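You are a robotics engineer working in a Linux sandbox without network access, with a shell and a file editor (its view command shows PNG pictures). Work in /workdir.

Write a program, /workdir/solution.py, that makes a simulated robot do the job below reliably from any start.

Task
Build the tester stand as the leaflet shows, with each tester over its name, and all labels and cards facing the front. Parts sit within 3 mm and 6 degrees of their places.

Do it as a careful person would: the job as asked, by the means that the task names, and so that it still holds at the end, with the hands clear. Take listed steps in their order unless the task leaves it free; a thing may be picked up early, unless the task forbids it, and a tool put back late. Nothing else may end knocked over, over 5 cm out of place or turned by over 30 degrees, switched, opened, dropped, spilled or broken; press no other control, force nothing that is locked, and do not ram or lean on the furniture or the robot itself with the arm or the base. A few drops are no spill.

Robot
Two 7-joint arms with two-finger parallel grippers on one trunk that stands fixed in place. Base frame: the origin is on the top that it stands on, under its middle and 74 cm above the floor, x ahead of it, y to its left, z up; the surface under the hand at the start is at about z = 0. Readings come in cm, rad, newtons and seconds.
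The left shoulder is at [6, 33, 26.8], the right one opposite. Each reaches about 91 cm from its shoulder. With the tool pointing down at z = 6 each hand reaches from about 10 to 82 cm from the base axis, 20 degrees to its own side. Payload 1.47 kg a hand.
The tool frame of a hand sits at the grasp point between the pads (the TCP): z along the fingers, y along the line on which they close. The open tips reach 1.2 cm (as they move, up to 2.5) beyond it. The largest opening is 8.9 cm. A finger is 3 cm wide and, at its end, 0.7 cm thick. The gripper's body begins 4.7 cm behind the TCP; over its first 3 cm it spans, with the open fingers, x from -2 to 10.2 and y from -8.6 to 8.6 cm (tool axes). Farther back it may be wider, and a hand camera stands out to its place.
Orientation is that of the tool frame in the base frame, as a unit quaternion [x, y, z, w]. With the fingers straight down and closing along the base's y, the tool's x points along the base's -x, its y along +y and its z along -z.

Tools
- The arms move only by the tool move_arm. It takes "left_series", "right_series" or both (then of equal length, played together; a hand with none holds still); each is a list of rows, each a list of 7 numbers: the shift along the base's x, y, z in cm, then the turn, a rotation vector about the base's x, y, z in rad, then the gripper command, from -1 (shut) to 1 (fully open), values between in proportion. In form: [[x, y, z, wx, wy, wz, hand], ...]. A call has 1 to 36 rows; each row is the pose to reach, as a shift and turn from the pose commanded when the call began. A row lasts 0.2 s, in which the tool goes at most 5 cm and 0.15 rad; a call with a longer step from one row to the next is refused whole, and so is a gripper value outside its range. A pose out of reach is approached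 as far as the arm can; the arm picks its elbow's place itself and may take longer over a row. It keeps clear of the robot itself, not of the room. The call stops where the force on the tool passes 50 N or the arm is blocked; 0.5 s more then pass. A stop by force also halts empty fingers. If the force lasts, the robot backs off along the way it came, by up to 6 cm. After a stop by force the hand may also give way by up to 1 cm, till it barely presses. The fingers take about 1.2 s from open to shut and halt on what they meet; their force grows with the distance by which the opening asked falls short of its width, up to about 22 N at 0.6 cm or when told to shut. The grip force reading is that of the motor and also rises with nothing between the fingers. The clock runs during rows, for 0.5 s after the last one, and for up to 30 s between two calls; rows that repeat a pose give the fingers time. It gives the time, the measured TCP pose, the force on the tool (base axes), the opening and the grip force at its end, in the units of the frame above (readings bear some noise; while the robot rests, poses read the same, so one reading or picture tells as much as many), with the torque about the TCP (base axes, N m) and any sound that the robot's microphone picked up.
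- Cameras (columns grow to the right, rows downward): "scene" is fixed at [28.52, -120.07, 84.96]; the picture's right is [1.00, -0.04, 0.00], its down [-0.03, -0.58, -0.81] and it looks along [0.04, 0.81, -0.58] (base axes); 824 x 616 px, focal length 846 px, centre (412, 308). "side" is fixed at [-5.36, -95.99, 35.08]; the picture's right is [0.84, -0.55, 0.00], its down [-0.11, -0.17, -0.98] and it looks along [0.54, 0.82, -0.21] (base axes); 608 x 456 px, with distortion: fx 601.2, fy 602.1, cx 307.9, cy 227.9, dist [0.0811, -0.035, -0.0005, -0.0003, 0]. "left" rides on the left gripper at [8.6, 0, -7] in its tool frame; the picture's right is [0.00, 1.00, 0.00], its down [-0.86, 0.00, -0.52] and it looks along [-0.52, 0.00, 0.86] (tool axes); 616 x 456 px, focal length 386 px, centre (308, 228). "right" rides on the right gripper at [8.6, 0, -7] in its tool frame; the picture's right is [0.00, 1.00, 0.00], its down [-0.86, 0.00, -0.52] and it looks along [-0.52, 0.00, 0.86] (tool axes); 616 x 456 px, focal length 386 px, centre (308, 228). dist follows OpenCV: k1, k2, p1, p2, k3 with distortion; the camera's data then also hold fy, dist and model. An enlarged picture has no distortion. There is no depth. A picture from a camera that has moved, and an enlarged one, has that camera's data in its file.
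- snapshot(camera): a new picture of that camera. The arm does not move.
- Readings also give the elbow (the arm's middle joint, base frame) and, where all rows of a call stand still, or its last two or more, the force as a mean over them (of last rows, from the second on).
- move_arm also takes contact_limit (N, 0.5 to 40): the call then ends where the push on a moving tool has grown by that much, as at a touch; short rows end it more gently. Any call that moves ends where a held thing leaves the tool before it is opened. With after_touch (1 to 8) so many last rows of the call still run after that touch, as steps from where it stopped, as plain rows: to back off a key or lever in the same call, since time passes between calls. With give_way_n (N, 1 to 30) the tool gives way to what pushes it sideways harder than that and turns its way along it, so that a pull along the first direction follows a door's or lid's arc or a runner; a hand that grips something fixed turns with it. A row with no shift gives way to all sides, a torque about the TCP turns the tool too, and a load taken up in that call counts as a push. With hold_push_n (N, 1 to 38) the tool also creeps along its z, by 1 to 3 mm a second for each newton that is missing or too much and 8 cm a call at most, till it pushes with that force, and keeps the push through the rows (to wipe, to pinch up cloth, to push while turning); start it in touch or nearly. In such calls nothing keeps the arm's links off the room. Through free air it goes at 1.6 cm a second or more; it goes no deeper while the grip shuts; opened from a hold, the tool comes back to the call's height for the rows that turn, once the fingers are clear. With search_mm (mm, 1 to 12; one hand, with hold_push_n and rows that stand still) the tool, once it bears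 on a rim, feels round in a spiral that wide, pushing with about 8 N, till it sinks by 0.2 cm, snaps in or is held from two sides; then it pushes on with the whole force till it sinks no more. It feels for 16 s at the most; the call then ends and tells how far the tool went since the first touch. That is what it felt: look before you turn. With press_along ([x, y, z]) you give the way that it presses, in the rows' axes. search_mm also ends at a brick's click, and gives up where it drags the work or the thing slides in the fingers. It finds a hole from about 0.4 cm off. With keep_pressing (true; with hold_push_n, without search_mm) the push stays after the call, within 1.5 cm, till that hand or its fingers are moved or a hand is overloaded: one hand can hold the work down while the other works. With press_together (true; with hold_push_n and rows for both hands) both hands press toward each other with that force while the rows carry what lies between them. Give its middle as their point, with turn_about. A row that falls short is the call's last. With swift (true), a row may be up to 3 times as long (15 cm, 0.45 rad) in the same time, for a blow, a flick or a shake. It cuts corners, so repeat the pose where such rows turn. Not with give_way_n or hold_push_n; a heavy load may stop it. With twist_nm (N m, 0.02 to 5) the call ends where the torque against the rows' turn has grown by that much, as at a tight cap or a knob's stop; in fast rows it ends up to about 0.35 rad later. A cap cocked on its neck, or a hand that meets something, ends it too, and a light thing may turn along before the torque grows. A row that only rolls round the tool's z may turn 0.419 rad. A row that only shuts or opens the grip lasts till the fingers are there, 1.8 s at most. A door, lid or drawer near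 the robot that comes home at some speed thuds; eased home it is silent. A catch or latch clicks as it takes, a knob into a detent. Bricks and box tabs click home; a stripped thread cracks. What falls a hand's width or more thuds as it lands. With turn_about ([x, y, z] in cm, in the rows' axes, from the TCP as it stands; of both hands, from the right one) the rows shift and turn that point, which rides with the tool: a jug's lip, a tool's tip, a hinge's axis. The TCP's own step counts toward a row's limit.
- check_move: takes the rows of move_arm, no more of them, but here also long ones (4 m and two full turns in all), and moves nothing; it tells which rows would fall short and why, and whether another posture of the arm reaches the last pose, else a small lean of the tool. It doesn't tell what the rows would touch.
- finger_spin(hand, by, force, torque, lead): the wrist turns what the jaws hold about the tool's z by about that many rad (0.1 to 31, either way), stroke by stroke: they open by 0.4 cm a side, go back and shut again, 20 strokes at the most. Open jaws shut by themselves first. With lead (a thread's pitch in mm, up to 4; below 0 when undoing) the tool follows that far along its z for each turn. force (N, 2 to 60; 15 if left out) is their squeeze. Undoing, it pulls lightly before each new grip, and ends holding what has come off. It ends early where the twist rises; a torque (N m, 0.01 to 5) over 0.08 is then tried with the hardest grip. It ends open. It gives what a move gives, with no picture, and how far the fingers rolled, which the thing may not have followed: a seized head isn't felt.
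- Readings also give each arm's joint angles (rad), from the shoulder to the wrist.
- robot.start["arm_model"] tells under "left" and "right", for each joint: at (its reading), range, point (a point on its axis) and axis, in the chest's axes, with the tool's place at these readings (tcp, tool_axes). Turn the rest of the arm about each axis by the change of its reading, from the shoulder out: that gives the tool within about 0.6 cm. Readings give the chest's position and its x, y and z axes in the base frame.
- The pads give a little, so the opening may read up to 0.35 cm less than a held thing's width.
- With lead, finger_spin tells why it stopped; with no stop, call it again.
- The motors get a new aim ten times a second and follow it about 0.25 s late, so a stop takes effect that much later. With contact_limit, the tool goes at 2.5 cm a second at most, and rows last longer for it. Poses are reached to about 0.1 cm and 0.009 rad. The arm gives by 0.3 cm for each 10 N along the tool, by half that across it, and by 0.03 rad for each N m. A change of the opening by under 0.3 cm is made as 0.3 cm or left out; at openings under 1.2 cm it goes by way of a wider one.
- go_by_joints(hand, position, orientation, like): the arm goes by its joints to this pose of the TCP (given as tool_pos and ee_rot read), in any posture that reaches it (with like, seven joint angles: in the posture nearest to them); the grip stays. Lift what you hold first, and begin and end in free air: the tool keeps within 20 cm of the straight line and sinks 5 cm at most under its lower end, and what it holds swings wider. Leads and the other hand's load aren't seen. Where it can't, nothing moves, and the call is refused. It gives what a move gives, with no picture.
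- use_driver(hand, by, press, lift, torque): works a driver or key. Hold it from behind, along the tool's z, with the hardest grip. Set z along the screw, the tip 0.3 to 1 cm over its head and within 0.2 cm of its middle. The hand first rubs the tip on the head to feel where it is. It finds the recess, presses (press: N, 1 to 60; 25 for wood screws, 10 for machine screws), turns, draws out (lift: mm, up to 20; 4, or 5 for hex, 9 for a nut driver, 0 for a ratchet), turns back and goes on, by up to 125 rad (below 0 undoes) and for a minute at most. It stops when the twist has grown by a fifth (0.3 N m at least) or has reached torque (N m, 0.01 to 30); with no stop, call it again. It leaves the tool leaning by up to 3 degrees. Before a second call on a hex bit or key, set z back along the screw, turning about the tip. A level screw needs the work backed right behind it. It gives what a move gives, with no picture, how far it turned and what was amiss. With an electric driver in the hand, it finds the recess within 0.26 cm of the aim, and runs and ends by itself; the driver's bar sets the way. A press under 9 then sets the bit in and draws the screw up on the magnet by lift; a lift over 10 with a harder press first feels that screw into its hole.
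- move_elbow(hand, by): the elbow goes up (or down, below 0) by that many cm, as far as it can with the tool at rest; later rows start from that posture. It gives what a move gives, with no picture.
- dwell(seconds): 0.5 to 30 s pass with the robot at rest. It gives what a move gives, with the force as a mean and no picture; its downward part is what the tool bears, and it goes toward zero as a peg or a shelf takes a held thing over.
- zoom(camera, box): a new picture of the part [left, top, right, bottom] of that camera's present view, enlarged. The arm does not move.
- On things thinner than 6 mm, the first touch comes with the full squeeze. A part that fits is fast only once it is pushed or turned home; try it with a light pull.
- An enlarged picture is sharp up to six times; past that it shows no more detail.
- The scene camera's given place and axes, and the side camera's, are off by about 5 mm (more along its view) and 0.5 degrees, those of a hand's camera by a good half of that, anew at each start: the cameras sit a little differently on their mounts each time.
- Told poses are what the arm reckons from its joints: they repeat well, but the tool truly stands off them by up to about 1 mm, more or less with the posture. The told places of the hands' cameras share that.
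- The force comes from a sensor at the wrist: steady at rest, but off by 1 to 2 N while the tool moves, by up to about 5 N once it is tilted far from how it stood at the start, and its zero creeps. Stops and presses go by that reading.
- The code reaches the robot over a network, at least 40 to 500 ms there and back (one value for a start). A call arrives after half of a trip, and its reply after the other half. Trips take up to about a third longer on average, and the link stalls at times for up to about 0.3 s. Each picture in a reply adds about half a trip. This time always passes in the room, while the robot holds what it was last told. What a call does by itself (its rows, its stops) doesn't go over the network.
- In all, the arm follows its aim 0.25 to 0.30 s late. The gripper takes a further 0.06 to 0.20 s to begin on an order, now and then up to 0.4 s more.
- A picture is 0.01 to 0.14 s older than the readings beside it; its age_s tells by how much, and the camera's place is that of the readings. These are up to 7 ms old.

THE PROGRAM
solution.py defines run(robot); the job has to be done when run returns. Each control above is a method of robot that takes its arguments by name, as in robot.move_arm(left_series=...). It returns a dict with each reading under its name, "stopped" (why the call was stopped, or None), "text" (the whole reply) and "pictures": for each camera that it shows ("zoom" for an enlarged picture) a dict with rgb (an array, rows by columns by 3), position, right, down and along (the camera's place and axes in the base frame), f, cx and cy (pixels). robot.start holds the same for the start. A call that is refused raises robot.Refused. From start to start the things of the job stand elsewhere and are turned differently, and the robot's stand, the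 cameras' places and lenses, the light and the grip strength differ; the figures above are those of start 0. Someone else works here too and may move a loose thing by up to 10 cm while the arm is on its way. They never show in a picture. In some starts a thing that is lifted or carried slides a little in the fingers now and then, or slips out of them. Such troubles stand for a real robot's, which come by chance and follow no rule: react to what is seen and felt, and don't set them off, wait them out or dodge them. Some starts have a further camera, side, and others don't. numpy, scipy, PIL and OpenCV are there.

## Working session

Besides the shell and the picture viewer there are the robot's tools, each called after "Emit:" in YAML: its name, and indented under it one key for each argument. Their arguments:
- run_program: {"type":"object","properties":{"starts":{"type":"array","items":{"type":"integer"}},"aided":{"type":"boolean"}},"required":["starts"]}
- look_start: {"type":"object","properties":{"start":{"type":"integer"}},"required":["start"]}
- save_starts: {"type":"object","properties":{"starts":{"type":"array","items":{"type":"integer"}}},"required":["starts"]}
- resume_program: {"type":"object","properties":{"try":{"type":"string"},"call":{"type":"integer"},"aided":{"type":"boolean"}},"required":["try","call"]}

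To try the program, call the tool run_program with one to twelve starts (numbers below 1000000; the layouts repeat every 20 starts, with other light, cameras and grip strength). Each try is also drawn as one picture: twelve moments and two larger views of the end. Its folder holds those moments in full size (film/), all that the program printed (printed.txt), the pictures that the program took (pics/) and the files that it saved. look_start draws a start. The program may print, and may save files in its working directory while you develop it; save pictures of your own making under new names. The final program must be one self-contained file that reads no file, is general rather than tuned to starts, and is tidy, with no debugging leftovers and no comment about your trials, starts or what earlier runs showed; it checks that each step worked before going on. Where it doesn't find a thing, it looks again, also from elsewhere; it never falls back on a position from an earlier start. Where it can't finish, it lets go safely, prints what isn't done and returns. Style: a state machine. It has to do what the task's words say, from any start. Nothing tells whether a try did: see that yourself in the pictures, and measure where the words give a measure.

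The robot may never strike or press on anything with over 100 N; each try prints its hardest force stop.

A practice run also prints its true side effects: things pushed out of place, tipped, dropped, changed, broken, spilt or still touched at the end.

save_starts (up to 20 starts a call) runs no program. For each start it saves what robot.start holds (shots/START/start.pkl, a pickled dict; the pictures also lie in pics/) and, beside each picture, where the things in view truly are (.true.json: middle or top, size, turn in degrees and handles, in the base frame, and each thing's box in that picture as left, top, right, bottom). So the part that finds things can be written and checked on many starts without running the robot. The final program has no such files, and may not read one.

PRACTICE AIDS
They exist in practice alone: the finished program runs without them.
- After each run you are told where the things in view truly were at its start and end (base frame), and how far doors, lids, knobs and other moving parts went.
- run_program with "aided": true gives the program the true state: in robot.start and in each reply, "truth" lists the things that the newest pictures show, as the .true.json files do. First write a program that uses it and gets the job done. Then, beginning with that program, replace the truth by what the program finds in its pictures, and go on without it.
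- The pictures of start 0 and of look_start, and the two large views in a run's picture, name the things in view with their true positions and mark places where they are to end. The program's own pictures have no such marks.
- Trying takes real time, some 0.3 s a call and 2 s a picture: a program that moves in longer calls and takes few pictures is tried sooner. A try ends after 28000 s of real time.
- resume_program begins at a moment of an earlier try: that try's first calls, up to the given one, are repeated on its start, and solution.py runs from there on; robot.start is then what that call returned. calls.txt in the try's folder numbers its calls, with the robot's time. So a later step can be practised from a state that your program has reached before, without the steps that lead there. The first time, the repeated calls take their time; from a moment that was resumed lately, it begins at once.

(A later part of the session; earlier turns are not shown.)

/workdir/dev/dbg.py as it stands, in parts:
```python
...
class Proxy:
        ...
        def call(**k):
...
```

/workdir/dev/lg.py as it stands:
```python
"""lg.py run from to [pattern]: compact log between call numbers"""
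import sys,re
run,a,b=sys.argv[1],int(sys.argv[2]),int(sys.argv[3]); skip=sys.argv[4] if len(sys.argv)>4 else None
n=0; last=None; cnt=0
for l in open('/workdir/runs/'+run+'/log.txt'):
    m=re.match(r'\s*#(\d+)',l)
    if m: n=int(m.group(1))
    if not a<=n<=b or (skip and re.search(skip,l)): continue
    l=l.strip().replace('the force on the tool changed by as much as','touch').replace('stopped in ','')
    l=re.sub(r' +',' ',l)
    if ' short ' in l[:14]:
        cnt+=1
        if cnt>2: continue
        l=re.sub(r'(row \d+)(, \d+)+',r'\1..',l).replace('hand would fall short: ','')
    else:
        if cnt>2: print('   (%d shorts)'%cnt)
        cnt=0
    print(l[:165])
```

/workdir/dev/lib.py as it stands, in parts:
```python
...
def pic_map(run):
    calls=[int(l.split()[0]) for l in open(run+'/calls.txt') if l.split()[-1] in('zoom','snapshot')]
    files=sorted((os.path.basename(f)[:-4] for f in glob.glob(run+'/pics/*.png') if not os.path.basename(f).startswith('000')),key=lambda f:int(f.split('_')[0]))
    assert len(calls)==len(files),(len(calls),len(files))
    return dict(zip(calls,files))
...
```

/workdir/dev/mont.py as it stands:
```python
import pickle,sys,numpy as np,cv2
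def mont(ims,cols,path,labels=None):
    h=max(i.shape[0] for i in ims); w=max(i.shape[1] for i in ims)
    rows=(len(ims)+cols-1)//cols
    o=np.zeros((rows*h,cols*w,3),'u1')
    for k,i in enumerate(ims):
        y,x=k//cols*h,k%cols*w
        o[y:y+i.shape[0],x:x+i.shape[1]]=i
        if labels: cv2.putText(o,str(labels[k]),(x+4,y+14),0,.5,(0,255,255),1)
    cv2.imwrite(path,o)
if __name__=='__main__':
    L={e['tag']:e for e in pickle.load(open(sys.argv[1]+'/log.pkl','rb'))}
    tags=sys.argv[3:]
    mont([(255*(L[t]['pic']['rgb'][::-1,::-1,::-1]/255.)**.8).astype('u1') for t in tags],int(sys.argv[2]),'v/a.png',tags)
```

Emit:
run_program:
  starts: [0,1,2,3]
  aided: true

```text
start 0: the program ran to its end; ended at 2796 s after 1544 calls; force stops 0; side effects: none; picture: runs/030_start0/film.png
truly, at the start (base frame, cm): tester stand middle [27.4, -1.3, 1.2], turned -88.0 degrees; plinth middle [25.0, -17.7, 2.2], turned -179.0 degrees; night lotion tester middle [36.3, -28.3, 5.9], turned -90.0 degrees; hand lotion tester middle [26.7, -28.3, 5.4], turned -90.0 degrees; foot talc tester middle [36.3, -19.0, 4.8], turned -90.0 degrees; grooved post middle [31.0, 35.4, 5.8], turned -93.0 degrees; grooved post middle [30.3, 22.4, 5.8], turned -93.0 degrees; header card middle [37.3, 28.5, 9.3], turned -93.0 degrees; price ticket middle [25.4, 29.2, 2.7], turned -93.0 degrees; tester board middle [31.5, -23.5, 0.3], turned -90.0 degrees; tester stand leaflet middle [60.8, -35.9, 13.3], turned -92.0 degrees; baby t-shirt middle [54.1, 3.0, 3.8], its own corners (two of the hem, then the upper outer ends) [[49.3, -0.6, 0.6], [52.6, 0.8, 0.6], [62.3, -2.1, 1.1], [50.5, 12.2, 0.5]], the middle of its top edge [62.2, 7.5, 1.1], 24% lying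 open; card board middle [31.2, 28.9, 1.9], turned -93.0 degrees; linen basket middle [53.5, 4.0, 3.5], turned -90.0 degrees
truly, at the end (base frame, cm): tester stand middle [27.4, -1.3, 1.2], turned -88.0 degrees; plinth middle [27.3, -1.3, 3.2], turned -88.0 degrees; night lotion tester middle [27.3, -1.3, 8.6], turned -89.0 degrees; hand lotion tester middle [27.0, 5.8, 5.7], turned -87.0 degrees; foot talc tester middle [27.6, -8.6, 5.1], turned -89.0 degrees; grooved post middle [31.2, 7.9, 5.4], turned -88.0 degrees; grooved post middle [32.0, -10.3, 5.4], turned 92.0 degrees; header card middle [31.7, -1.1, 10.9], turned -87.0 degrees; price ticket middle [23.0, -1.5, 3.1], turned -88.0 degrees; pump head middle [31.0, -72.0, 18.9], turned -90.0 degrees; screw collar middle [31.0, -70.0, 13.5], turned -90.0 degrees; lotion pump middle [31.0, -70.0, 12.0], turned -90.0 degrees; bulk lotion bottle middle [31.0, -70.0, 6.9], turned -90.0 degrees; tester stand leaflet middle [60.8, -35.9, 13.3], turned -92.0 degrees; card board middle [31.2, 28.9, 1.9], turned -93.0 degrees
Trouble: the right hand was stopped on its way: injected: the held thing left the tool.
Trouble: it is not clear how the right post lies.
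Trouble: it is not clear how the right post lies.
Trouble: it is not clear how the right post lies.
Trouble: the right post is not to be seen.
Trouble: the right post is not to be seen.
Trouble: the left post did not come up.
Trouble: the left hand was stopped on its way: injected: the held thing left the tool.
Trouble: the right hand was stopped on its way: injected: the held thing left the tool.
Trouble: the left hand was stopped on its way: stopped in row 33 (left hand): the held thing left the tool; the commanded pose is now the measured one.
Trouble: the left hand was stopped on its way: injected: the held thing left the tool.
Trouble: the hand lotion did not come up.
The tester stand is built.

start 1: the program ran to its end; ended at 2156 s after 1201 calls; force stops 0; side effects: none; picture: runs/030_start1/film.png
truly, at the start (base frame, cm): tester stand middle [22.7, -5.2, 1.2], turned -97.0 degrees; plinth middle [18.9, -27.2, 2.2], turned 5.0 degrees; night lotion tester middle [31.3, -33.3, 5.9], turned -90.0 degrees; hand lotion tester middle [22.5, -35.3, 5.4], turned 165.0 degrees; foot talc tester middle [33.3, -26.7, 4.8], turned 39.0 degrees; grooved post middle [25.0, 28.4, 5.8], turned -86.0 degrees; grooved post middle [25.9, 15.4, 5.8], turned -86.0 degrees; header card middle [32.1, 22.3, 9.3], turned -86.0 degrees; price ticket middle [20.1, 21.5, 2.7], turned -86.0 degrees; tester stand leaflet middle [51.7, -41.4, 13.3], turned -92.0 degrees; baby t-shirt middle [49.1, -2.0, 3.8], its own corners (two of the hem, then the upper outer ends) [[44.3, -5.6, 0.6], [47.6, -4.2, 0.6], [57.3, -7.1, 1.1], [45.5, 7.2, 0.5]], the middle of its top edge [57.2, 2.5, 1.1], 24% lying open; linen basket middle [48.5, -1.0, 3.5], turned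 -90.0 degrees; tester board middle [26.5, -28.5, 0.3], turned -90.0 degrees; card board middle [25.9, 21.9, 1.9], turned -86.0 degrees
truly, at the end (base frame, cm): tester stand middle [22.7, -5.2, 1.2], turned -97.0 degrees; plinth middle [22.5, -5.1, 3.2], turned 84.0 degrees; night lotion tester middle [22.6, -5.0, 8.6], turned -92.0 degrees; hand lotion tester middle [23.4, 1.9, 5.7], turned -95.0 degrees; foot talc tester middle [23.3, -10.6, 5.1], turned -74.0 degrees; grooved post middle [27.9, 3.4, 5.4], turned -97.0 degrees; grooved post middle [25.8, -14.7, 5.4], turned -97.0 degrees; header card middle [26.9, -5.7, 10.9], turned -97.0 degrees; price ticket middle [18.3, -4.8, 3.1], turned -96.0 degrees; pump head middle [26.0, -77.0, 18.9], turned -90.0 degrees; tester stand leaflet middle [51.7, -41.4, 13.3], turned -92.0 degrees; screw collar middle [26.0, -75.0, 13.5], turned -90.0 degrees; lotion pump middle [26.0, -75.0, 12.0], turned -90.0 degrees; bulk lotion bottle middle [26.0, -75.0, 6.9], turned -90.0 degrees; tester board middle [26.5, -28.5, 0.3], turned -90.0 degrees
Trouble: the right hand was stopped on its way: injected: the held thing left the tool.
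Trouble: the left post did not come up.
Trouble: the left hand was stopped on its way: injected: the held thing left the tool.
Trouble: the right hand was stopped on its way: injected: the held thing left the tool.
Trouble: the left hand was stopped on its way: injected: the held thing left the tool.
Trouble: the left hand was stopped on its way: injected: the held thing left the tool.
The tester stand is built.

start 2: the program ran to its end; ended at 10191 s after 3446 calls; force stops 0; side effects: none; picture: runs/030_start2/film.png
truly, at the start (base frame, cm): tester stand middle [33.0, 6.6, 1.2], turned -95.0 degrees; plinth middle [23.9, -11.8, 2.2], turned -4.0 degrees; night lotion tester middle [34.5, -22.8, 5.9], turned -79.0 degrees; hand lotion tester middle [25.1, -24.5, 5.4], turned -79.0 degrees; foot talc tester middle [32.8, -13.6, 4.8], turned -79.0 degrees; grooved post middle [29.9, 39.1, 5.8], turned -87.0 degrees; grooved post middle [30.6, 26.2, 5.8], turned -87.0 degrees; header card middle [37.0, 33.0, 9.3], turned -87.0 degrees; price ticket middle [25.0, 32.4, 2.7], turned -87.0 degrees; tester board middle [28.9, -18.9, 0.3], turned -79.0 degrees; tester stand leaflet middle [51.6, -33.2, 13.3], turned -92.0 degrees; card board middle [30.8, 32.7, 1.9], turned -87.0 degrees; baby t-shirt middle [54.1, 7.9, 3.8], its own corners (two of the hem, then the upper outer ends) [[49.3, 4.4, 0.6], [52.6, 5.8, 0.6], [62.3, 2.9, 1.1], [50.5, 17.2, 0.5]], the middle of its top edge [62.2, 12.4, 1.1], 24% lying open; linen basket middle [53.5, 9.0, 3.5], turned -90.0 degrees
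truly, at the end (base frame, cm): tester stand middle [33.0, 6.6, 1.2], turned -95.0 degrees; plinth middle [23.9, -11.8, 2.2], turned -4.0 degrees; night lotion tester middle [34.5, -22.8, 5.9], turned -79.0 degrees; hand lotion tester middle [25.1, -24.5, 5.4], turned -79.0 degrees; foot talc tester middle [28.7, -15.4, 2.4], turned -76.0 degrees; grooved post middle [38.0, 15.4, 5.4], turned -95.0 degrees; grooved post middle [40.9, -0.2, 0.7], turned 8.0 degrees; header card middle [32.6, -5.8, 3.7], turned 12.0 degrees; price ticket middle [25.0, 32.4, 2.7], turned -87.0 degrees; pump head middle [31.0, -67.0, 18.9], turned -90.0 degrees; screw collar middle [31.0, -65.0, 13.5], turned -90.0 degrees; lotion pump middle [31.0, -65.0, 12.0], turned -90.0 degrees; bulk lotion bottle middle [31.0, -65.0, 6.9], turned -90.0 degrees; tester stand leaflet middle [51.6, -33.2, 13.3], turned -92.0 degrees; card board middle [30.8, 32.7, 1.9], turned -87.0 degrees
 does not go in.
Trouble: the header card does not go in.
Trouble: the header card does not go in.
Trouble: the header card does not go in.
Trouble: the header card does not go in.
Trouble: the stand has moved.
Trouble: the header card is not to be seen.
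Trouble: the plinth is not to be seen.
Trouble: the plinth is not to be seen.
Trouble: the plinth is not to be seen.
Trouble: the plinth is not to be seen.
Trouble: the plinth is not to be seen.
Trouble: the plinth is not to be seen.
Trouble: the plinth is not to be seen.
Trouble: the plinth is not to be seen.
Trouble: the plinth is not to be seen.
Trouble: the plinth is not to be seen.
Trouble: the night lotion is not to be seen.
Trouble: the night lotion is not to be seen.
Trouble: the night lotion is not to be seen.
Trouble: the night lotion is not to be seen.
Trouble: the night lotion is not to be seen.
Trouble: the night lotion is not to be seen.
Trouble: the night lotion is not to be seen.
Trouble: the night lotion is not to be seen.
Trouble: the night lotion is not to be seen.
Trouble: the night lotion is not to be seen.
Trouble: the foot talc is not to be seen.
Trouble: the foot talc is not to be seen.
Trouble: the foot talc is not to be seen.
Trouble: the foot talc is not to be seen.
Trouble: the foot talc is not to be seen.
Trouble: the foot talc is not to be seen.
Trouble: the foot talc is not to be seen.
Trouble: the foot talc is not to be seen.
Trouble: the foot talc is not to be seen.
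Trouble: the foot talc is not to be seen.
Trouble: the hand lotion is not to be seen.
Trouble: the hand lotion is not to be seen.
Trouble: the hand lotion is not to be seen.
Trouble: the hand lotion is not to be seen.
Trouble: the hand lotion is not to be seen.
Trouble: the hand lotion is not to be seen.
Trouble: the hand lotion is not to be seen.
Trouble: the hand lotion is not to be seen.
Trouble: the hand lotion is not to be seen.
Trouble: the hand lotion is not to be seen.
Trouble: the price ticket is not to be seen.
Trouble: the price ticket is not to be seen.
Trouble: the price ticket is not to be seen.
Trouble: the price ticket is not to be seen.
Trouble: the price ticket is not to be seen.
Trouble: the price ticket is not to be seen.
Trouble: the price ticket is not to be seen.
Trouble: the price ticket is not to be seen.
Trouble: the price ticket is not to be seen.
Trouble: the price ticket is not to be seen.
Not done: right post, header card, plinth, night lotion, foot talc, hand lotion, price ticket.

start 3: the program ran to its end; ended at 9588 s after 3417 calls; force stops 0; side effects: none; picture: runs/030_start3/film.png
truly, at the start (base frame, cm): tester stand middle [25.7, 0.7, 1.2], turned -93.0 degrees; plinth middle [22.9, -18.3, 2.2], turned -95.0 degrees; night lotion tester middle [31.7, -26.7, 5.9], turned -90.0 degrees; hand lotion tester middle [22.1, -26.8, 5.4], turned -90.0 degrees; foot talc tester middle [33.7, -15.7, 4.8], turned 146.0 degrees; grooved post middle [26.1, 35.0, 5.8], turned -96.0 degrees; grooved post middle [24.6, 22.1, 5.8], turned -96.0 degrees; header card middle [32.0, 27.8, 9.3], turned -96.0 degrees; price ticket middle [20.1, 29.1, 2.7], turned -96.0 degrees; tester stand leaflet middle [53.0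, -38.6, 13.3], turned -99.0 degrees; baby t-shirt middle [49.1, 3.0, 3.8], its own corners (two of the hem, then the upper outer ends) [[44.3, -0.6, 0.6], [47.6, 0.8, 0.6], [57.3, -2.1, 1.1], [45.5, 12.2, 0.5]], the middle of its top edge [57.2, 7.5, 1.1], 24% lying open; tester board middle [26.9, -21.9, 0.3], turned -90.0 degrees; linen basket middle [48.5, 4.0, 3.5], turned -90.0 degrees; card board middle [25.8, 28.5, 1.9], turned -96.0 degrees
truly, at the end (base frame, cm): tester stand middle [25.7, 0.7, 1.2], turned -93.0 degrees; plinth middle [22.8, -18.3, 2.2], turned -93.0 degrees; night lotion tester middle [38.3, -26.4, 1.5], turned -86.0 degrees; hand lotion tester middle [22.1, -26.8, 5.4], turned -90.0 degrees; foot talc tester middle [39.7, -14.3, 1.3], turned 94.0 degrees; grooved post middle [26.5, 39.8, 2.4], turned 84.0 degrees; grooved post middle [29.4, -8.7, 5.4], turned -93.0 degrees; header card middle [34.8, -20.5, 3.0], turned -172.0 degrees; price ticket middle [20.1, 29.1, 2.7], turned -96.0 degrees; pump head middle [26.0, -72.0, 18.9], turned -90.0 degrees; screw collar middle [26.0, -70.0, 13.5], turned -90.0 degrees; lotion pump middle [26.0, -70.0, 12.0], turned -90.0 degrees; tester stand leaflet middle [53.0, -38.6, 13.3], turned -99.0 degrees; bulk lotion bottle middle [26.0, -70.0, 6.9], turned -90.0 degrees; card board middle [25.8, 28.5, 1.9], turned -96.0 degrees
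rouble: the header card does not go in.
Trouble: the right arm can't get out of the way.
Trouble: the header card does not go in.
Trouble: the header card does not go in.
Trouble: the header card does not go in.
Trouble: the header card is not to be seen.
Trouble: the plinth is not to be seen.
Trouble: the plinth is not to be seen.
Trouble: the plinth is not to be seen.
Trouble: the plinth is not to be seen.
Trouble: the plinth is not to be seen.
Trouble: the plinth is not to be seen.
Trouble: the plinth is not to be seen.
Trouble: the plinth is not to be seen.
Trouble: the plinth is not to be seen.
Trouble: the plinth is not to be seen.
Trouble: the night lotion is not to be seen.
Trouble: the night lotion is not to be seen.
Trouble: the night lotion is not to be seen.
Trouble: the night lotion is not to be seen.
Trouble: the night lotion is not to be seen.
Trouble: the night lotion is not to be seen.
Trouble: the night lotion is not to be seen.
Trouble: the night lotion is not to be seen.
Trouble: the night lotion is not to be seen.
Trouble: the night lotion is not to be seen.
Trouble: the foot talc is not to be seen.
Trouble: the foot talc is not to be seen.
Trouble: the foot talc is not to be seen.
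Trouble: the foot talc is not to be seen.
Trouble: the foot talc is not to be seen.
Trouble: the foot talc is not to be seen.
Trouble: the foot talc is not to be seen.
Trouble: the foot talc is not to be seen.
Trouble: the foot talc is not to be seen.
Trouble: the foot talc is not to be seen.
Trouble: the hand lotion is not to be seen.
Trouble: the hand lotion is not to be seen.
Trouble: the hand lotion is not to be seen.
Trouble: the hand lotion is not to be seen.
Trouble: the hand lotion is not to be seen.
Trouble: the hand lotion is not to be seen.
Trouble: the hand lotion is not to be seen.
Trouble: the hand lotion is not to be seen.
Trouble: the hand lotion is not to be seen.
Trouble: the hand lotion is not to be seen.
Trouble: the price ticket is not to be seen.
Trouble: the price ticket is not to be seen.
Trouble: the price ticket is not to be seen.
Trouble: the price ticket is not to be seen.
Trouble: the price ticket is not to be seen.
Trouble: the price ticket is not to be seen.
Trouble: the price ticket is not to be seen.
Trouble: the price ticket is not to be seen.
Trouble: the price ticket is not to be seen.
Trouble: the price ticket is not to be seen.
Not done: left post, header card, plinth, night lotion, foot talc, hand lotion, price ticket.
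```

```bash
cd /workdir; for s in 0 1; do echo == $s; cut -c1-150 runs/030_start$s/sum.txt; done; for s in 2 3; do echo == $s; cut -c1-150 runs/030_start$s/sum.txt | head -24; done
```

```text
== 0
#96 plan right post [30.3, 22.4, 5.8] yaw -93.0 tilt 0 Grasp right final
#109 DROP right post carry
#112 Trouble: the right hand was stopped on its way: injected: the held thing left the tool.
#144 Trouble: it is not clear how the right post lies.
#211 Trouble: it is not clear how the right post lies.
#279 Trouble: it is not clear how the right post lies.
#357 Trouble: the right post is not to be seen.
#434 Trouble: the right post is not to be seen.
#511 plan right post [27.5, -8.0, 3.1] yaw -129.0 tilt 90 Grasp right to [ 37.19 -11.46   0.  ] y0.0 t0.0
#540 plan right post [37.1, -11.5, 5.0] yaw -1.0 tilt 0 Grasp right final
#604 plan left post [31.0, 35.4, 5.8] yaw -93.0 tilt 0 Grasp left final
#615 DROP left post lift
#618 Trouble: the left post did not come up.
#639 plan left post [31.1, 35.4, 5.8] yaw -94.0 tilt 0 Grasp left final
#705 plan header card [37.3, 28.5, 9.3] yaw -93.0 tilt 0 Grasp left final
#820 plan plinth [25.0, -17.7, 2.2] yaw -179.0 tilt 0 Grasp left final
#834 DROP plinth carry
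#837 Trouble: the left hand was stopped on its way: injected: the held thing left the tool.
#857 plan plinth [17.0, -8.0, 1.6] yaw 76.0 tilt 0 Grasp left final
#930 plan night lotion [36.3, -28.3, 5.9] yaw -90.0 tilt 0 Grasp right final
#942 DROP night lotion carry
#945 Trouble: the right hand was stopped on its way: injected: the held thing left the tool.
#992 plan night lotion [15.4, -17.1, 1.3] yaw -4.0 tilt 89 Grasp left to [ 19.99 -11.46   1.25] y-90.0 t90.0
#1037 plan night lotion [14.9, -11.5, 1.3] yaw -90.0 tilt 89 Grasp left to [32.69 29.04  0.8 ] y0.0 t0.0
#1052 Trouble: the left hand was stopped on its way: stopped in row 33 (left hand): the held thing left the tool; the commanded pose is 
#1087 plan night lotion [32.0, 32.4, 3.6] yaw -8.0 tilt 68 Grasp left final
#1155 plan foot talc [36.3, -19.0, 4.8] yaw -90.0 tilt 0 Grasp left final
#1168 DROP foot talc carry
#1170 Trouble: the left hand was stopped on its way: injected: the held thing left the tool.
#1224 plan foot talc [17.7, -20.3, 1.3] yaw -78.0 tilt 90 Grasp left to [ 18.92 -15.96   1.29] y-90.0 t90.0
#1269 plan foot talc [14.7, -16.0, 1.3] yaw -90.0 tilt 90 Grasp left to [23.69 15.54  0.  ] y-45.0 t0.0
#1299 plan foot talc [23.6, 15.1, 4.2] yaw -45.0 tilt 0 Grasp left final
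#1371 plan hand lotion [26.7, -28.3, 5.4] yaw -90.0 tilt 0 Grasp left final
#1381 DROP hand lotion lift
#1384 Trouble: the hand lotion did not come up.
#1415 plan hand lotion [26.7, -28.0, 5.4] yaw -90.0 tilt 0 Grasp left final
#1483 plan price ticket [25.4, 29.2, 2.7] yaw -93.0 tilt 0 Grasp right final
#1544 The tester stand is built.
== 1
#86 plan right post [25.9, 15.4, 5.8] yaw -86.0 tilt 0 Grasp right final
#99 DROP right post carry
#101 Trouble: the right hand was stopped on its way: injected: the held thing left the tool.
#126 plan right post [25.8, 15.4, 5.8] yaw -86.0 tilt 0 Grasp right final
#219 plan left post [25.0, 28.4, 5.8] yaw -86.0 tilt 0 Grasp right final
#229 DROP left post lift
#232 Trouble: the left post did not come up.
#257 plan left post [25.0, 28.4, 5.8] yaw -87.0 tilt 0 Grasp right final
#324 plan header card [32.1, 22.3, 9.3] yaw -86.0 tilt 0 Grasp left final
#544 plan plinth [18.9, -27.2, 2.2] yaw 5.0 tilt 0 Grasp left final
#559 DROP plinth carry
#562 Trouble: the left hand was stopped on its way: injected: the held thing left the tool.
#608 plan night lotion [31.3, -33.3, 5.9] yaw -90.0 tilt 0 Grasp right final
#624 DROP night lotion carry
#627 Trouble: the right hand was stopped on its way: injected: the held thing left the tool.
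#660 plan night lotion [23.1, 3.9, 3.7] yaw 10.0 tilt 89 Grasp right to [27.49 19.55  0.8 ] y-45.0 t0.0
#697 plan night lotion [27.4, 19.6, 5.9] yaw -47.0 tilt 0 Grasp right final
#767 plan foot talc [33.3, -26.7, 4.8] yaw 39.0 tilt 0 Grasp right to [13.99 19.55  0.  ] y0.0 t0.0
#802 plan foot talc [13.9, 19.6, 4.2] yaw 0.0 tilt 0 Grasp left final
#814 DROP foot talc carry
#817 Trouble: the left hand was stopped on its way: injected: the held thing left the tool.
#844 plan foot talc [17.0, -12.3, 6.6] yaw -96.0 tilt 0 Grasp left final
#912 plan hand lotion [22.5, -35.3, 5.4] yaw 165.0 tilt 0 Grasp left final
#928 DROP hand lotion carry
#931 Trouble: the left hand was stopped on its way: injected: the held thing left the tool.
#975 plan hand lotion [17.9, -11.8, 3.5] yaw 11.0 tilt 91 Touch left to [ 18.05 -20.54   3.59] y7.1 t91.2
#1012 plan hand lotion [17.6, -15.1, 3.5] yaw 8.0 tilt 91 Grasp left to [ 27.49 -25.09   1.71] y180.0 t90.0
#1059 plan hand lotion [27.5, -29.9, 1.7] yaw 180.0 tilt 91 Grasp right final
#1145 plan price ticket [20.1, 21.5, 2.7] yaw -86.0 tilt 0 Grasp right final
#1201 The tester stand is built.
== 2
#94 plan right post [30.6, 26.2, 5.8] yaw -87.0 tilt 0 Grasp left final
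#107 DROP right post align
#110 Trouble: injected: left the tool.
#141 Trouble: no hand can take the right post.
#158 Trouble: no hand can take the right post.
#158 GIVE UP right post [40.5, -0.2, 0.7] yaw 1.0 tilt 90
#165 plan left post [29.9, 39.1, 5.8] yaw -87.0 tilt 0 Grasp left final
#176 DROP left post lift
#179 Trouble: the left post did not come up.
#200 plan left post [29.9, 39.1, 5.8] yaw -87.0 tilt 0 Grasp left final
#269 plan header card [37.0, 33.0, 9.3] yaw -87.0 tilt 0 Grasp left final
#685 Trouble: the header card does not go in.
#731 Trouble: the header card does not go in.
#777 Trouble: the header card does not go in.
#824 Trouble: the header card does not go in.
#874 Trouble: the header card does not go in.
#977 Trouble: the stand has moved.
#1026 Trouble: the header card is not to be seen.
#1026 GIVE UP header card [32.6, -5.8, 3.7] yaw 12.0 tilt 83
#1072 Trouble: the plinth is not to be seen.
#1122 Trouble: the plinth is not to be seen.
#1170 Trouble: the plinth is not to be seen.
#1220 Trouble: the plinth is not to be seen.
#1269 Trouble: the plinth is not to be seen.
== 3
#98 plan right post [24.6, 22.1, 5.8] yaw -96.0 tilt 0 Grasp right final
#109 DROP right post lift
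#112 Trouble: the right post did not come up.
#137 plan right post [24.6, 22.1, 5.8] yaw -96.0 tilt 0 Grasp right final
#201 plan left post [26.1, 35.0, 5.8] yaw -96.0 tilt 0 Grasp left final
#215 DROP left post carry
#217 Trouble: the left hand was stopped on its way: injected: the held thing left the tool.
#256 Trouble: no hand can take the left post.
#272 Trouble: no hand can take the left post.
#272 GIVE UP left post [26.5, 39.8, 2.4] yaw 84.0 tilt 110
#284 plan header card [32.0, 27.8, 9.3] yaw -96.0 tilt 0 Grasp left final
#311 plan header card [32.0, 27.8, 9.3] yaw -96.0 tilt 0 Grasp left final
#729 Trouble: the header card does not go in.
#737 Trouble: the right arm can't get out of the way.
#784 Trouble: the header card does not go in.
#831 Trouble: the header card does not go in.
#927 Trouble: the header card does not go in.
#971 Trouble: the header card is not to be seen.
#971 GIVE UP header card [34.8, -20.5, 3.0] yaw -172.0 tilt 86
#1023 Trouble: the plinth is not to be seen.
#1073 Trouble: the plinth is not to be seen.
#1122 Trouble: the plinth is not to be seen.
#1172 Trouble: the plinth is not to be seen.
#1221 Trouble: the plinth is not to be seen.
```

```bash
cd /workdir && python3 dev/lg.py 030_start1 324 544 "short|measure_load (stand|right|left)" | cut -c1-150 | head -70; python3 dev/lg.py 030_start1 1059 1150 "short|measure_load (stand)" | cut -c1-160
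```

```text
#324 t=565 rt=294 APPROACH header card
#328 track header card left -> True [32.11 22.39 0.76] y-86.3 t0.2 err [-0.03 0.07 -0.04] dyaw -0.3 sup [1.0]
#329 t=572 rt=298 TAKE header card
#331 move_arm left [32.02, 22.35, 16.25] F [0.4, 0.2, 0.4] w 2.13
#332 track header card left -> True [32.14 22.4 0.77] y-86.4 t0.4 err [-0.01 0.08 -0.03] dyaw -0.4 sup [1.0]
width 0.28 held-nominal [ 0.09 -0.02 0.04 -0.07 0.47 -0.03]
#333 t=583 rt=302 LIFT header card
#334 move_arm left [32.01, 22.34, 22.45] F [0.5, -0.1, -0.2] w 0.28
#335 check_load header card left -> True [32.13 22.23 7.07] y-86.4 t0.9 err [-0.08 0.01 0.07] dyaw -0.4 ttilt 1 sup [1.0]
weight 0.6
#335 t=586 rt=305 CARRY header card
#337 t=591 rt=307 ALIGN header card
#351 measure_load header card left -> True [26.97 -5.7 13.73] y-96.6 t0.3 err [ 0.03 0.12 -0.07] dyaw -0.6 sup [0.78, 0.95, 0.91, 0.77, 0.99, 0.87, 1.
#370 measure_load header card left -> True [26.74 -5.73 11.17] y-96.6 t0.4 err [-0.02 0.11 0.07] dyaw -0.6 sup [0.74, 0.9, 0.9, 0.81, 0.98, 0.92, 1.0,
#388 measure_load header card left -> True [26.82 -5.7 11.09] y-97.1 t0.3 err [-0.01 0.13 -0.01] dyaw -0.1 sup [0.77, 0.97, 0.91, 0.73, 0.88, 0.91, 0.
miss 0.080 held-nominal [ 0.12 -0.01 -0.03 0.15 0.83 0.23]
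#393 t=665 rt=371 INSERT header card
#394 move_arm left [26.87, -5.72, 20.19] F [0.1, -1.6, 0.5] w 0.28 row 28 (left hand): touch
#395 move_arm left [26.93, -5.58, 26.68] F [0.6, -0.1, 0.0] w 0.28
left 8.82
#395 t=676 rt=376 ALIGN header card
#408 measure_load header card left -> True [26.92 -5.33 11.18] y-96.7 t0.5 err [ 0.02 0.09 -0.02] dyaw -0.7 ttilt 1 sup [0.78, 0.99, 0.89, 0.72, 0.88,
#426 measure_load header card left -> True [27. -5.59 11.21] y-96.7 t0.6 err [-0.08 0.09 0.01] dyaw -0.7 ttilt 1 sup [0.78, 0.95, 0.91, 0.77, 0.97, 0.
#444 measure_load header card left -> True [26.87 -5.66 11.09] y-96.7 t0.4 err [ 0.02 0.07 -0.01] dyaw -0.7 sup [0.78, 0.96, 0.88, 0.79, 0.98, 0.91, 0
miss 0.106 held-nominal [ 0.16 -0.01 -0.03 0.18 0.94 0.23]
#449 t=737 rt=425 INSERT header card
#450 move_arm left [26.87, -5.67, 25.35] F [0.4, 0.9, 1.5] w 0.28 row 12 (left hand): touch
#451 move_arm left [26.8, -5.65, 26.48] F [0.5, 0.3, 0.4] w 0.28
left 8.60
#451 t=742 rt=427 ALIGN header card
#464 measure_load header card left -> True [26.9 -5.65 11.02] y-96.7 t0.6 err [-0.07 0.09 0.02] dyaw 0.3 sup [0.8, 0.97, 0.86, 0.73, 0.87, 0.91, 0.98,
#482 measure_load header card left -> True [26.79 -5.48 11.14] y-96.8 t0.0 err [-0. 0.12 -0.06] dyaw 0.2 sup [0.77, 0.95, 0.93, 0.78, 0.95, 0.9, 1.0, 
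miss 0.177 held-nominal [ 0.16 -0.02 0.02 0.19 0.94 0.12]
#487 t=783 rt=461 INSERT header card
#488 move_arm left [26.84, -5.63, 25.25] F [0.7, 0.0, 0.3] w 0.28 row 13 (left hand): touch
#489 move_arm left [26.92, -5.73, 26.69] F [0.5, 0.3, 0.1] w 0.28
left 8.78
#489 t=789 rt=464 ALIGN header card
#502 measure_load header card left -> True [27. -5.6 11.2] y-97.3 t0.4 err [-0.06 0.08 -0. ] dyaw -0.3 ttilt 1 sup [0.79, 0.97, 0.9, 0.77, 0.96, 0.93,
#520 measure_load header card left -> True [26.9 -5.56 11.15] y-96.8 t0.1 err [0. 0.13 0.05] dyaw 0.2 sup [0.78, 0.96, 0.93, 0.78, 0.98, 0.88, 1.0, 1.
miss 0.031 held-nominal [ 0.21 -0.01 -0.04 0.19 1.07 0.18]
#522 t=817 rt=493 INSERT header card
#523 move_arm left [26.88, -5.7, 17.94] F [0.5, -0.3, 0.6] w 0.28
#524 move_arm left [26.92, -5.73, 17.9] F [0.5, -0.3, 1.6] w 0.28 row 4 (left hand): touch w
left 0.01
#524 t=833 rt=499 RELEASE header card
#526 move_arm left [26.9, -5.68, 24.5] F [0.5, 0.0, 0.6] w 1.29
#526 t=839 rt=501 VERIFY header card
#534 measure_seated header card -> True [26.86 -5.73 2.46] y-96.7 t0.1 err [-0.04 -0.02 0.06] dyaw 0.3 sup [1.0, 1.0, 1.0, 0.69, 1.0, 0.96]
#534 measure_seated stand -> False [22.68 -5.19 0.05] y-96.6 t0.2 err [-0.03 0.02 0.05] dyaw 0.4 sup [0.9, 0.97, 1.0, 0.98, 1.0, 0.89]
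on stand [ 0.06 -0. -0.01 -0.13 0.02 -0.1 ]
#534 t=841 rt=506 LOCATE plinth
#540 track plinth right -> True [ 18.88 -27.19 0.62] y5.4 t0.1 err [-0.02 0.01 0.02] dyaw 0.4 sup [1.0]
#540 t=856 rt=510 MAKE_PLAN plinth
plan left cost 1.6 w 5.8 yaw -85>-7 lean 7 final
*** plan plinth [18.9, -27.2, 2.2] yaw 5.0 tilt 0 Grasp left final
#544 t=861 rt=514 APPROACH plinth
#1059 t=1908 rt=1193 APPROACH hand lotion
#1064 track hand lotion right -> True [ 27.44 -25.2 1.83] y179.7 t90.7 err [-0.08 -0.16 0.07] dyaw -0.3 ttilt 91 sup [1.0]
#1065 t=1925 rt=1198 TAKE hand lotion
#1067 move_arm right [27.39, -32.84, 3.76] F [0.6, -0.7, 0.5] w 5.52
#1068 track hand lotion right -> True [ 27.43 -25.16 1.79] y179.7 t90.7 err [-0.1 -0.12 0.03] dyaw -0.3 ttilt 91 sup [0.93]
width 3.84 held-nominal [-0.02 0.04 0.04 -0.25 -0.12 0.21]
#1069 t=1936 rt=1202 LIFT hand lotion
#1070 move_arm right [27.36, -32.83, 7.01] F [0.7, -0.3, -0.3] w 3.84
#1071 check_load hand lotion right -> True [ 27.44 -25.19 4.85] y179.3 t89.7 err [-0.02 -0.15 -0.03] dyaw -0.7 ttilt 91 sup [0.99]
weight 0.8
#1071 t=1939 rt=1204 CARRY hand lotion
#1077 t=1953 rt=1213 ALIGN hand lotion
#1088 measure_load hand lotion right -> True [23.14 2.23 5.58] y-95.3 t1.1 err [ 0.03 -0.01 0.14] dyaw -0.3 ttilt 1 sup [0.97, 1.0, 0.99, 1.0, 0.96, 0.94]
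#1103 measure_load hand lotion right -> True [23.25 2.16 2.86] y-97.8 t0.9 err [-0.05 0.08 0.12] dyaw -1.8 sup [0.97, 1.0, 0.97, 1.0, 0.94, 0.93]
#1116 measure_load hand lotion right -> True [23.35 2.02 2.91] y-96.9 t0.5 err [-0.05 0.09 0.07] dyaw -1.9 ttilt 1 sup [0.97, 1.0, 0.98, 1.0, 0.92, 0.93]
miss 0.044 held-nominal [-0.08 -0.21 -0.01 -0.02 -0.61 1.95]
#1118 t=2004 rt=1253 INSERT hand lotion
#1119 move_arm right [21.29, 2.23, 8.64] F [1.1, -0.1, 0.9] w 3.84 row 19 (right hand): touch
left 0.11
#1119 t=2015 rt=1255 RELEASE hand lotion
#1121 move_arm right [21.26, 2.18, 15.85] F [0.5, 0.2, 0.0] w 4.73
#1121 t=2020 rt=1257 VERIFY hand lotion
#1127 measure_seated hand lotion -> True [23.31 2.03 0.89] y-96.4 t0.6 err [-0.08 0.08 0.05] dyaw -1.4 sup [0.8, 0.85, 0.94, 1.0]
#1127 measure_seated stand -> False [22.68 -5.16 -0.04] y-96.6 t0.2 err [-0.02 0.03 -0.04] dyaw 0.4 sup [0.9, 0.99, 0.95, 0.93]
on stand [-0.01 -0.01 0. -0.19 0.38 0.18]
#1127 t=2023 rt=1261 LOCATE price ticket
#1135 track price ticket left -> True [20.15 21.53 0.77] y-86.3 t0.2 err [ 0.05 0.03 -0.03] dyaw -0.3 sup [1.0]
#1139 track price ticket left -> True [20.17 21.61 0.82] y-86.3 t0.1 err [0.07 0.1 0.02] dyaw -0.3 sup [1.0]
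#1139 ink price ticket 0.172
#1139 t=2056 rt=1272 MAKE_PLAN price ticket
plan right cost 2.4 w 0.2 yaw -86>-97 lean 7 final
*** plan price ticket [20.1, 21.5, 2.7] yaw -86.0 tilt 0 Grasp right final
#1145 t=2066 rt=1279 APPROACH price ticket
#1149 track price ticket right -> True [20.16 21.54 0.78] y-86.3 t0.1 err [ 0.06 0.04 -0.02] dyaw -0.3 sup [0.96]
#1150 t=2076 rt=1283 TAKE price ticket
```

View /workdir/runs/030_start1/film.png

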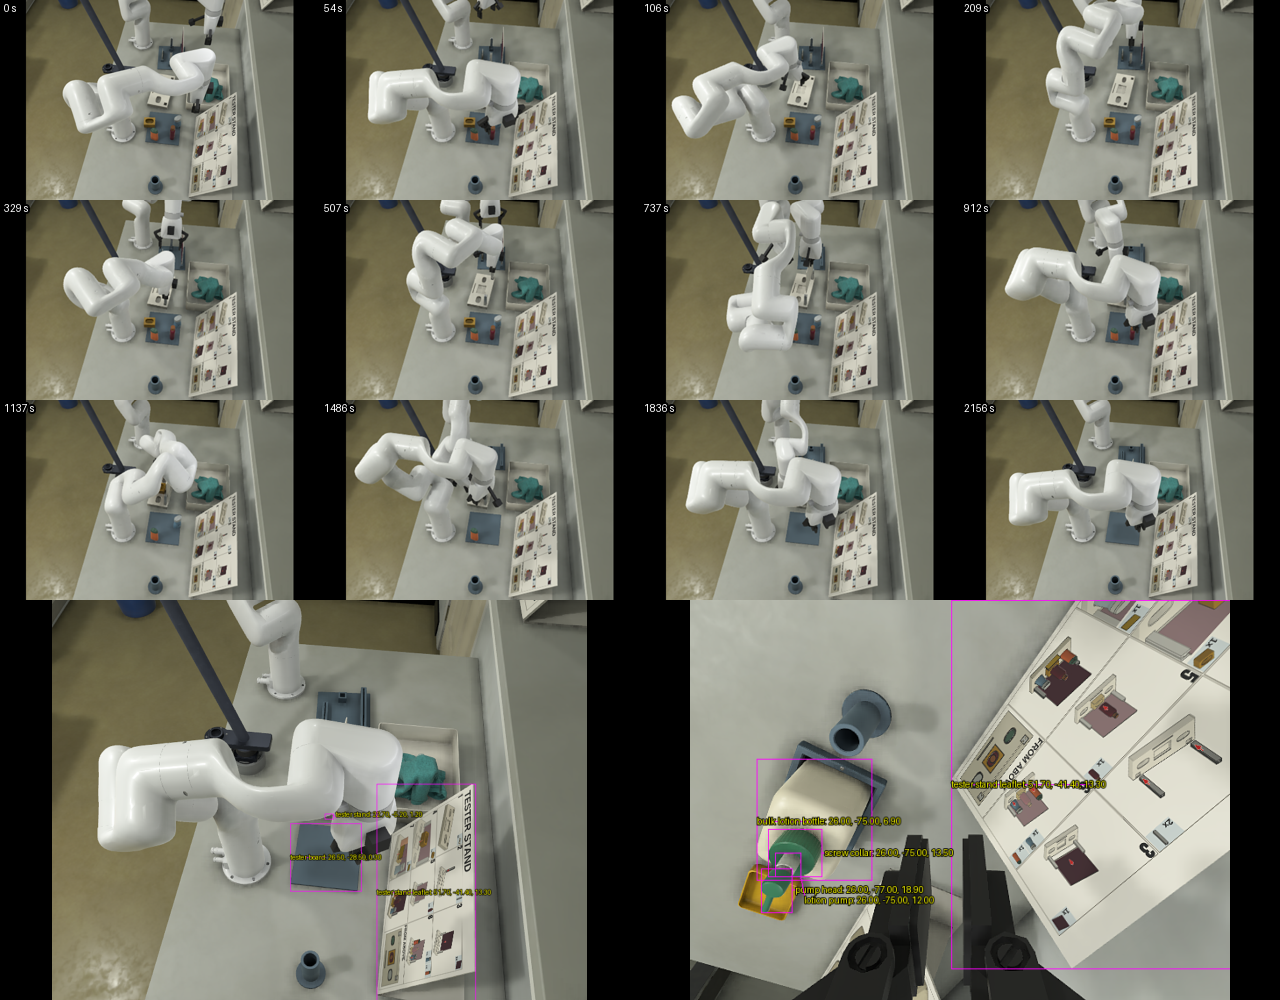

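```bash
cd /workdir && grep -n "foot talc" runs/030_start1/log.txt | tail -5 | cut -c1-170; python3 dev/lg.py 030_start1 928 1012 "short" | cut -c1-160; cat > dev/pv.py <<'EOF'
"""pv.py run cols call...: the pictures taken at or just before these calls"""
from lib import *
run='/workdir/runs/'+sys.argv[1]; M=pic_map(run); ims=[]; lab=[]
for n in map(int,sys.argv[3:]):
    k=max(c for c in M if c<=n); im=cv2.imread(f'{run}/pics/{M[k]}.png'); ims.append((255*(im[::-1,::-1]/255.)**.8).astype('u1')); lab.append(str(k))
mont(ims,int(sys.argv[2]),'v/a.png',lab)
EOF
cd /workdir && python3 dev/pv.py 030_start1 3 903 942 952 1000 1124 1165
```

```text
408:    #884 measure_load foot talc left -> True [ 21.53 -12.2    2.94] y-96.9 t0.2 err [-0.06  0.1   0.07] dyaw -0.9 sup [0.88, 0.98, 0.88, 0.98, 0.97, 1.0]
411:#887 t=1518 rt=873 INSERT foot talc
414:#888 t=1524 rt=875 RELEASE foot talc
416:#890 t=1529 rt=876 VERIFY foot talc
417:    #896 measure_seated foot talc  -> True [ 21.66 -12.23   0.97] y-96.9 t0.2 err [-0.04  0.06  0.11] dyaw -0.9 sup [1.0, 1.0, 0.95, 0.99]
#931 t=1605 rt=912 RECOVER hand lotion
#948 search hand lotion -> True [ 18.85 -16.48 3.6 ] y-168.8 t91.2 err [ 0. 0.08 -0. ] dyaw -179.8 ttilt 91 sup 0.91 cpu 12
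#948 t=1643 rt=942 LOCATE hand lotion
#951 track hand lotion right -> True [ 18.83 -16.5 3.64] y-169.0 t91.7 err [ 0. 0.07 -0.01] dyaw 180.0 ttilt 91 sup [1.0]
#960 inspect hand lotion -> None [ 18.85 -16.51 3.59] y-169.0 t91.2 err [ 0.02 0.06 -0.02] dyaw -180.0 ttilt 91 sup [0.98, 1.0, 0.99]
#963 track hand lotion right -> True [ 18.85 -16.52 3.59] y-168.9 t91.2 err [ 0.01 0.05 -0.01] dyaw -179.9 ttilt 91 sup [0.99]
#963 ink hand lotion 0.079
#963 t=1676 rt=954 MAKE_PLAN hand lotion
plan left cost 0.6 w 1.5 yaw 11>7 lean -0 relay [ 18.05 -20.54 3.59] y7.1 t91.2
*** plan hand lotion [17.9, -11.8, 3.5] yaw 11.0 tilt 91 Touch left to [ 18.05 -20.54 3.59] y7.1 t91.2
#975 t=1682 rt=1056 APPROACH hand lotion
#979 track hand lotion left -> True [ 18.82 -16.5 3.59] y11.1 t91.1 err [-0.02 0.07 0. ] dyaw 0.1 ttilt 91 sup [1.0]
#980 t=1725 rt=1060 DRAG hand lotion
#982 move_arm left [17.48, -9.64, 7.83] F [1.5, 0.6, 1.6] w 1.43
#983 move_arm left [17.51, -9.54, 6.99] F [1.7, 0.9, 2.6] w 1.43 row 12 (left hand): touch
#986 move_arm left [17.22, -13.53, 14.97] F [1.4, 0.9, 1.6] w 1.43
#986 t=1744 rt=1067 LOCATE hand lotion
#991 track hand lotion right -> True [ 18.22 -19.86 3.79] y7.6 t92.5 err [-0. 0.05 0.07] dyaw -0.4 ttilt 91 sup [1.0]
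#1000 inspect hand lotion -> None [ 18.26 -19.9 3.65] y7.7 t91.1 err [0. 0.02 0.05] dyaw -0.3 ttilt 91 sup [0.99, 1.0, 0.99]
#1003 track hand lotion right -> True [ 18.26 -19.89 3.65] y7.7 t91.1 err [0.01 0.03 0.05] dyaw -0.3 ttilt 91 sup [0.99]
#1003 ink hand lotion 0.079
#1003 t=1770 rt=1080 MAKE_PLAN hand lotion
plan left cost 9.4 w 3.9 yaw -82>90 lean -90 relay [ 27.49 -25.09 1.71] y180.0 t90.0
*** plan hand lotion [17.6, -15.1, 3.5] yaw 8.0 tilt 91 Grasp left to [ 27.49 -25.09 1.71] y180.0 t90.0
#1012 t=1776 rt=1142 APPROACH hand lotion
```

View /workdir/v/a.png

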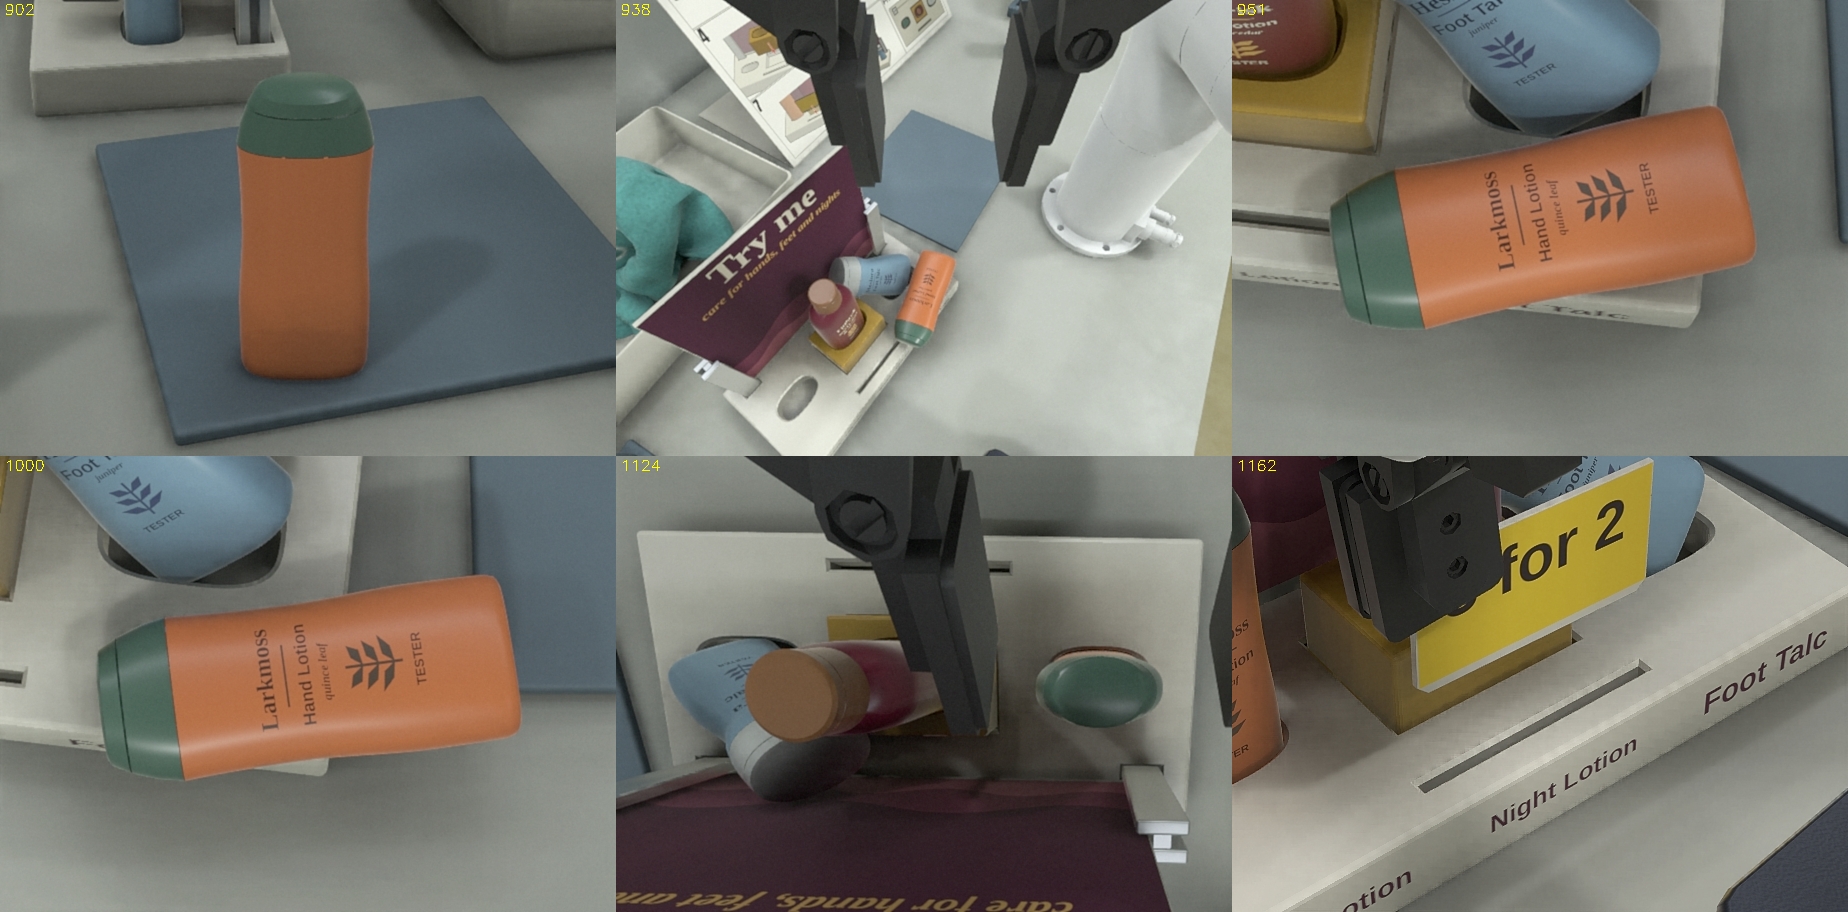

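```bash
cd /workdir && python3 dev/lg.py 030_start0 112 290 "short|move_arm" | cut -c1-150 | head -30; python3 dev/lg.py 030_start3 217 260 "move_arm" | cut -c1-150; python3 dev/pv.py 030_start0 3 134 138 142 && cp v/a.png v/b.png && python3 dev/pv.py 030_start3 3 248 252 255 && cp v/a.png v/c.png && python3 dev/pv.py 030_start2 3 133 137 140 && python3 -c "
import cv2,numpy as np
a=[cv2.imread('v/%s.png'%k) for k in 'bca']; cv2.imwrite('v/a.png',cv2.resize(np.vstack(a),None,fx=.8,fy=.8,interpolation=cv2.INTER_AREA))"
```

```text
#112 t=203 rt=123 RECOVER right post
#132 search right post -> True [23.64 -4.78 3.1 ] y51.1 t90.9 err [ 0.03 0.07 -0.08] dyaw -179.9 ttilt 90 sup 0.73 cpu 22
#132 t=232 rt=164 LOCATE right post
#135 track right post right -> True [23.63 -4.89 3.1 ] y51.3 t90.6 err [ 0.03 -0.01 -0.05] dyaw -179.7 ttilt 90 sup [0.82]
#144 inspect right post -> None [23.61 -4.87 3.06] y51.2 t90.3 err [ 0.01 -0. -0.07] dyaw -179.8 ttilt 90 sup [0.33, 0.48, 0.9]
TROUBLE it is not clear how the right post lies
#144 t=270 rt=172 RECOVER right post
#144 t=270 rt=172 LOCATE right post
#162 search right post -> False [23.61 -4.87 3.06] y51.2 t90.3 err [ 0.01 -0. -0.07] dyaw -179.8 ttilt 90 sup 0.04 cpu 23
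#181 search right post -> False [23.61 -4.87 3.06] y51.2 t90.3 err [ 0.01 -0. -0.07] dyaw -179.8 ttilt 90 sup 0.36 cpu 23
#202 search right post -> True [ 31.4 -11.12 2.97] y-129.0 t89.3 err [ 0.02 0.03 -0.07] dyaw -0.0 ttilt 90 sup 0.69 cpu 25
#211 inspect right post -> None [ 31.41 -11.12 3. ] y-128.7 t89.6 err [ 0.01 0.01 -0.07] dyaw 0.3 ttilt 90 sup [0.62, 0.53, 0.88]
TROUBLE it is not clear how the right post lies
#211 t=422 rt=322 RECOVER right post
#211 t=422 rt=322 LOCATE right post
#230 search right post -> False [ 31.41 -11.12 3. ] y-128.7 t89.6 err [ 0.01 0.01 -0.07] dyaw 0.3 ttilt 90 sup 0.08 cpu 21
#249 search right post -> False [ 31.41 -11.12 3. ] y-128.7 t89.6 err [ 0.01 0.01 -0.07] dyaw 0.3 ttilt 90 sup 0.26 cpu 20
#270 search right post -> True [ 31.4 -11.13 2.85] y-128.9 t89.5 err [ 0.01 0.01 -0.2 ] dyaw 0.1 ttilt 90 sup 0.39 cpu 21
#279 inspect right post -> None [ 31.41 -11.15 3. ] y-128.8 t89.7 err [ 0.01 -0.02 -0.08] dyaw 0.2 ttilt 90 sup [0.56, 0.47, 0.86]
TROUBLE it is not clear how the right post lies
#279 t=568 rt=453 RECOVER right post
#279 t=568 rt=453 LOCATE right post
#217 t=361 rt=204 RECOVER left post
#239 search left post -> True [32.22 31.89 4.66] y174.5 t91.0 err [ 5.2 -12.88 2.18] dyaw 90.5 ttilt 110 sup 0.51 cpu 25
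#239 t=391 rt=255 LOCATE left post
#242 track left post left -> True [32.73 31.94 4.79] y173.6 t91.0 err [ 5.69 -12.83 2.31] dyaw 89.6 ttilt 110 sup [0.97]
#253 inspect left post -> None [32.77 32.08 4.67] y173.6 t90.6 err [ 5.72 -12.69 2.22] dyaw 89.6 ttilt 110 sup [0.95, 0.92, 0.92]
#253 t=446 rt=266 MAKE_PLAN left post
TROUBLE no hand can take the left post
#256 t=452 rt=316 RECOVER left post
#256 t=452 rt=316 LOCATE left post
#259 track left post left -> True [32.78 32.07 4.79] y173.6 t91.6 err [ 5.74 -12.7 2.25] dyaw 89.6 ttilt 110 sup [0.95]
```

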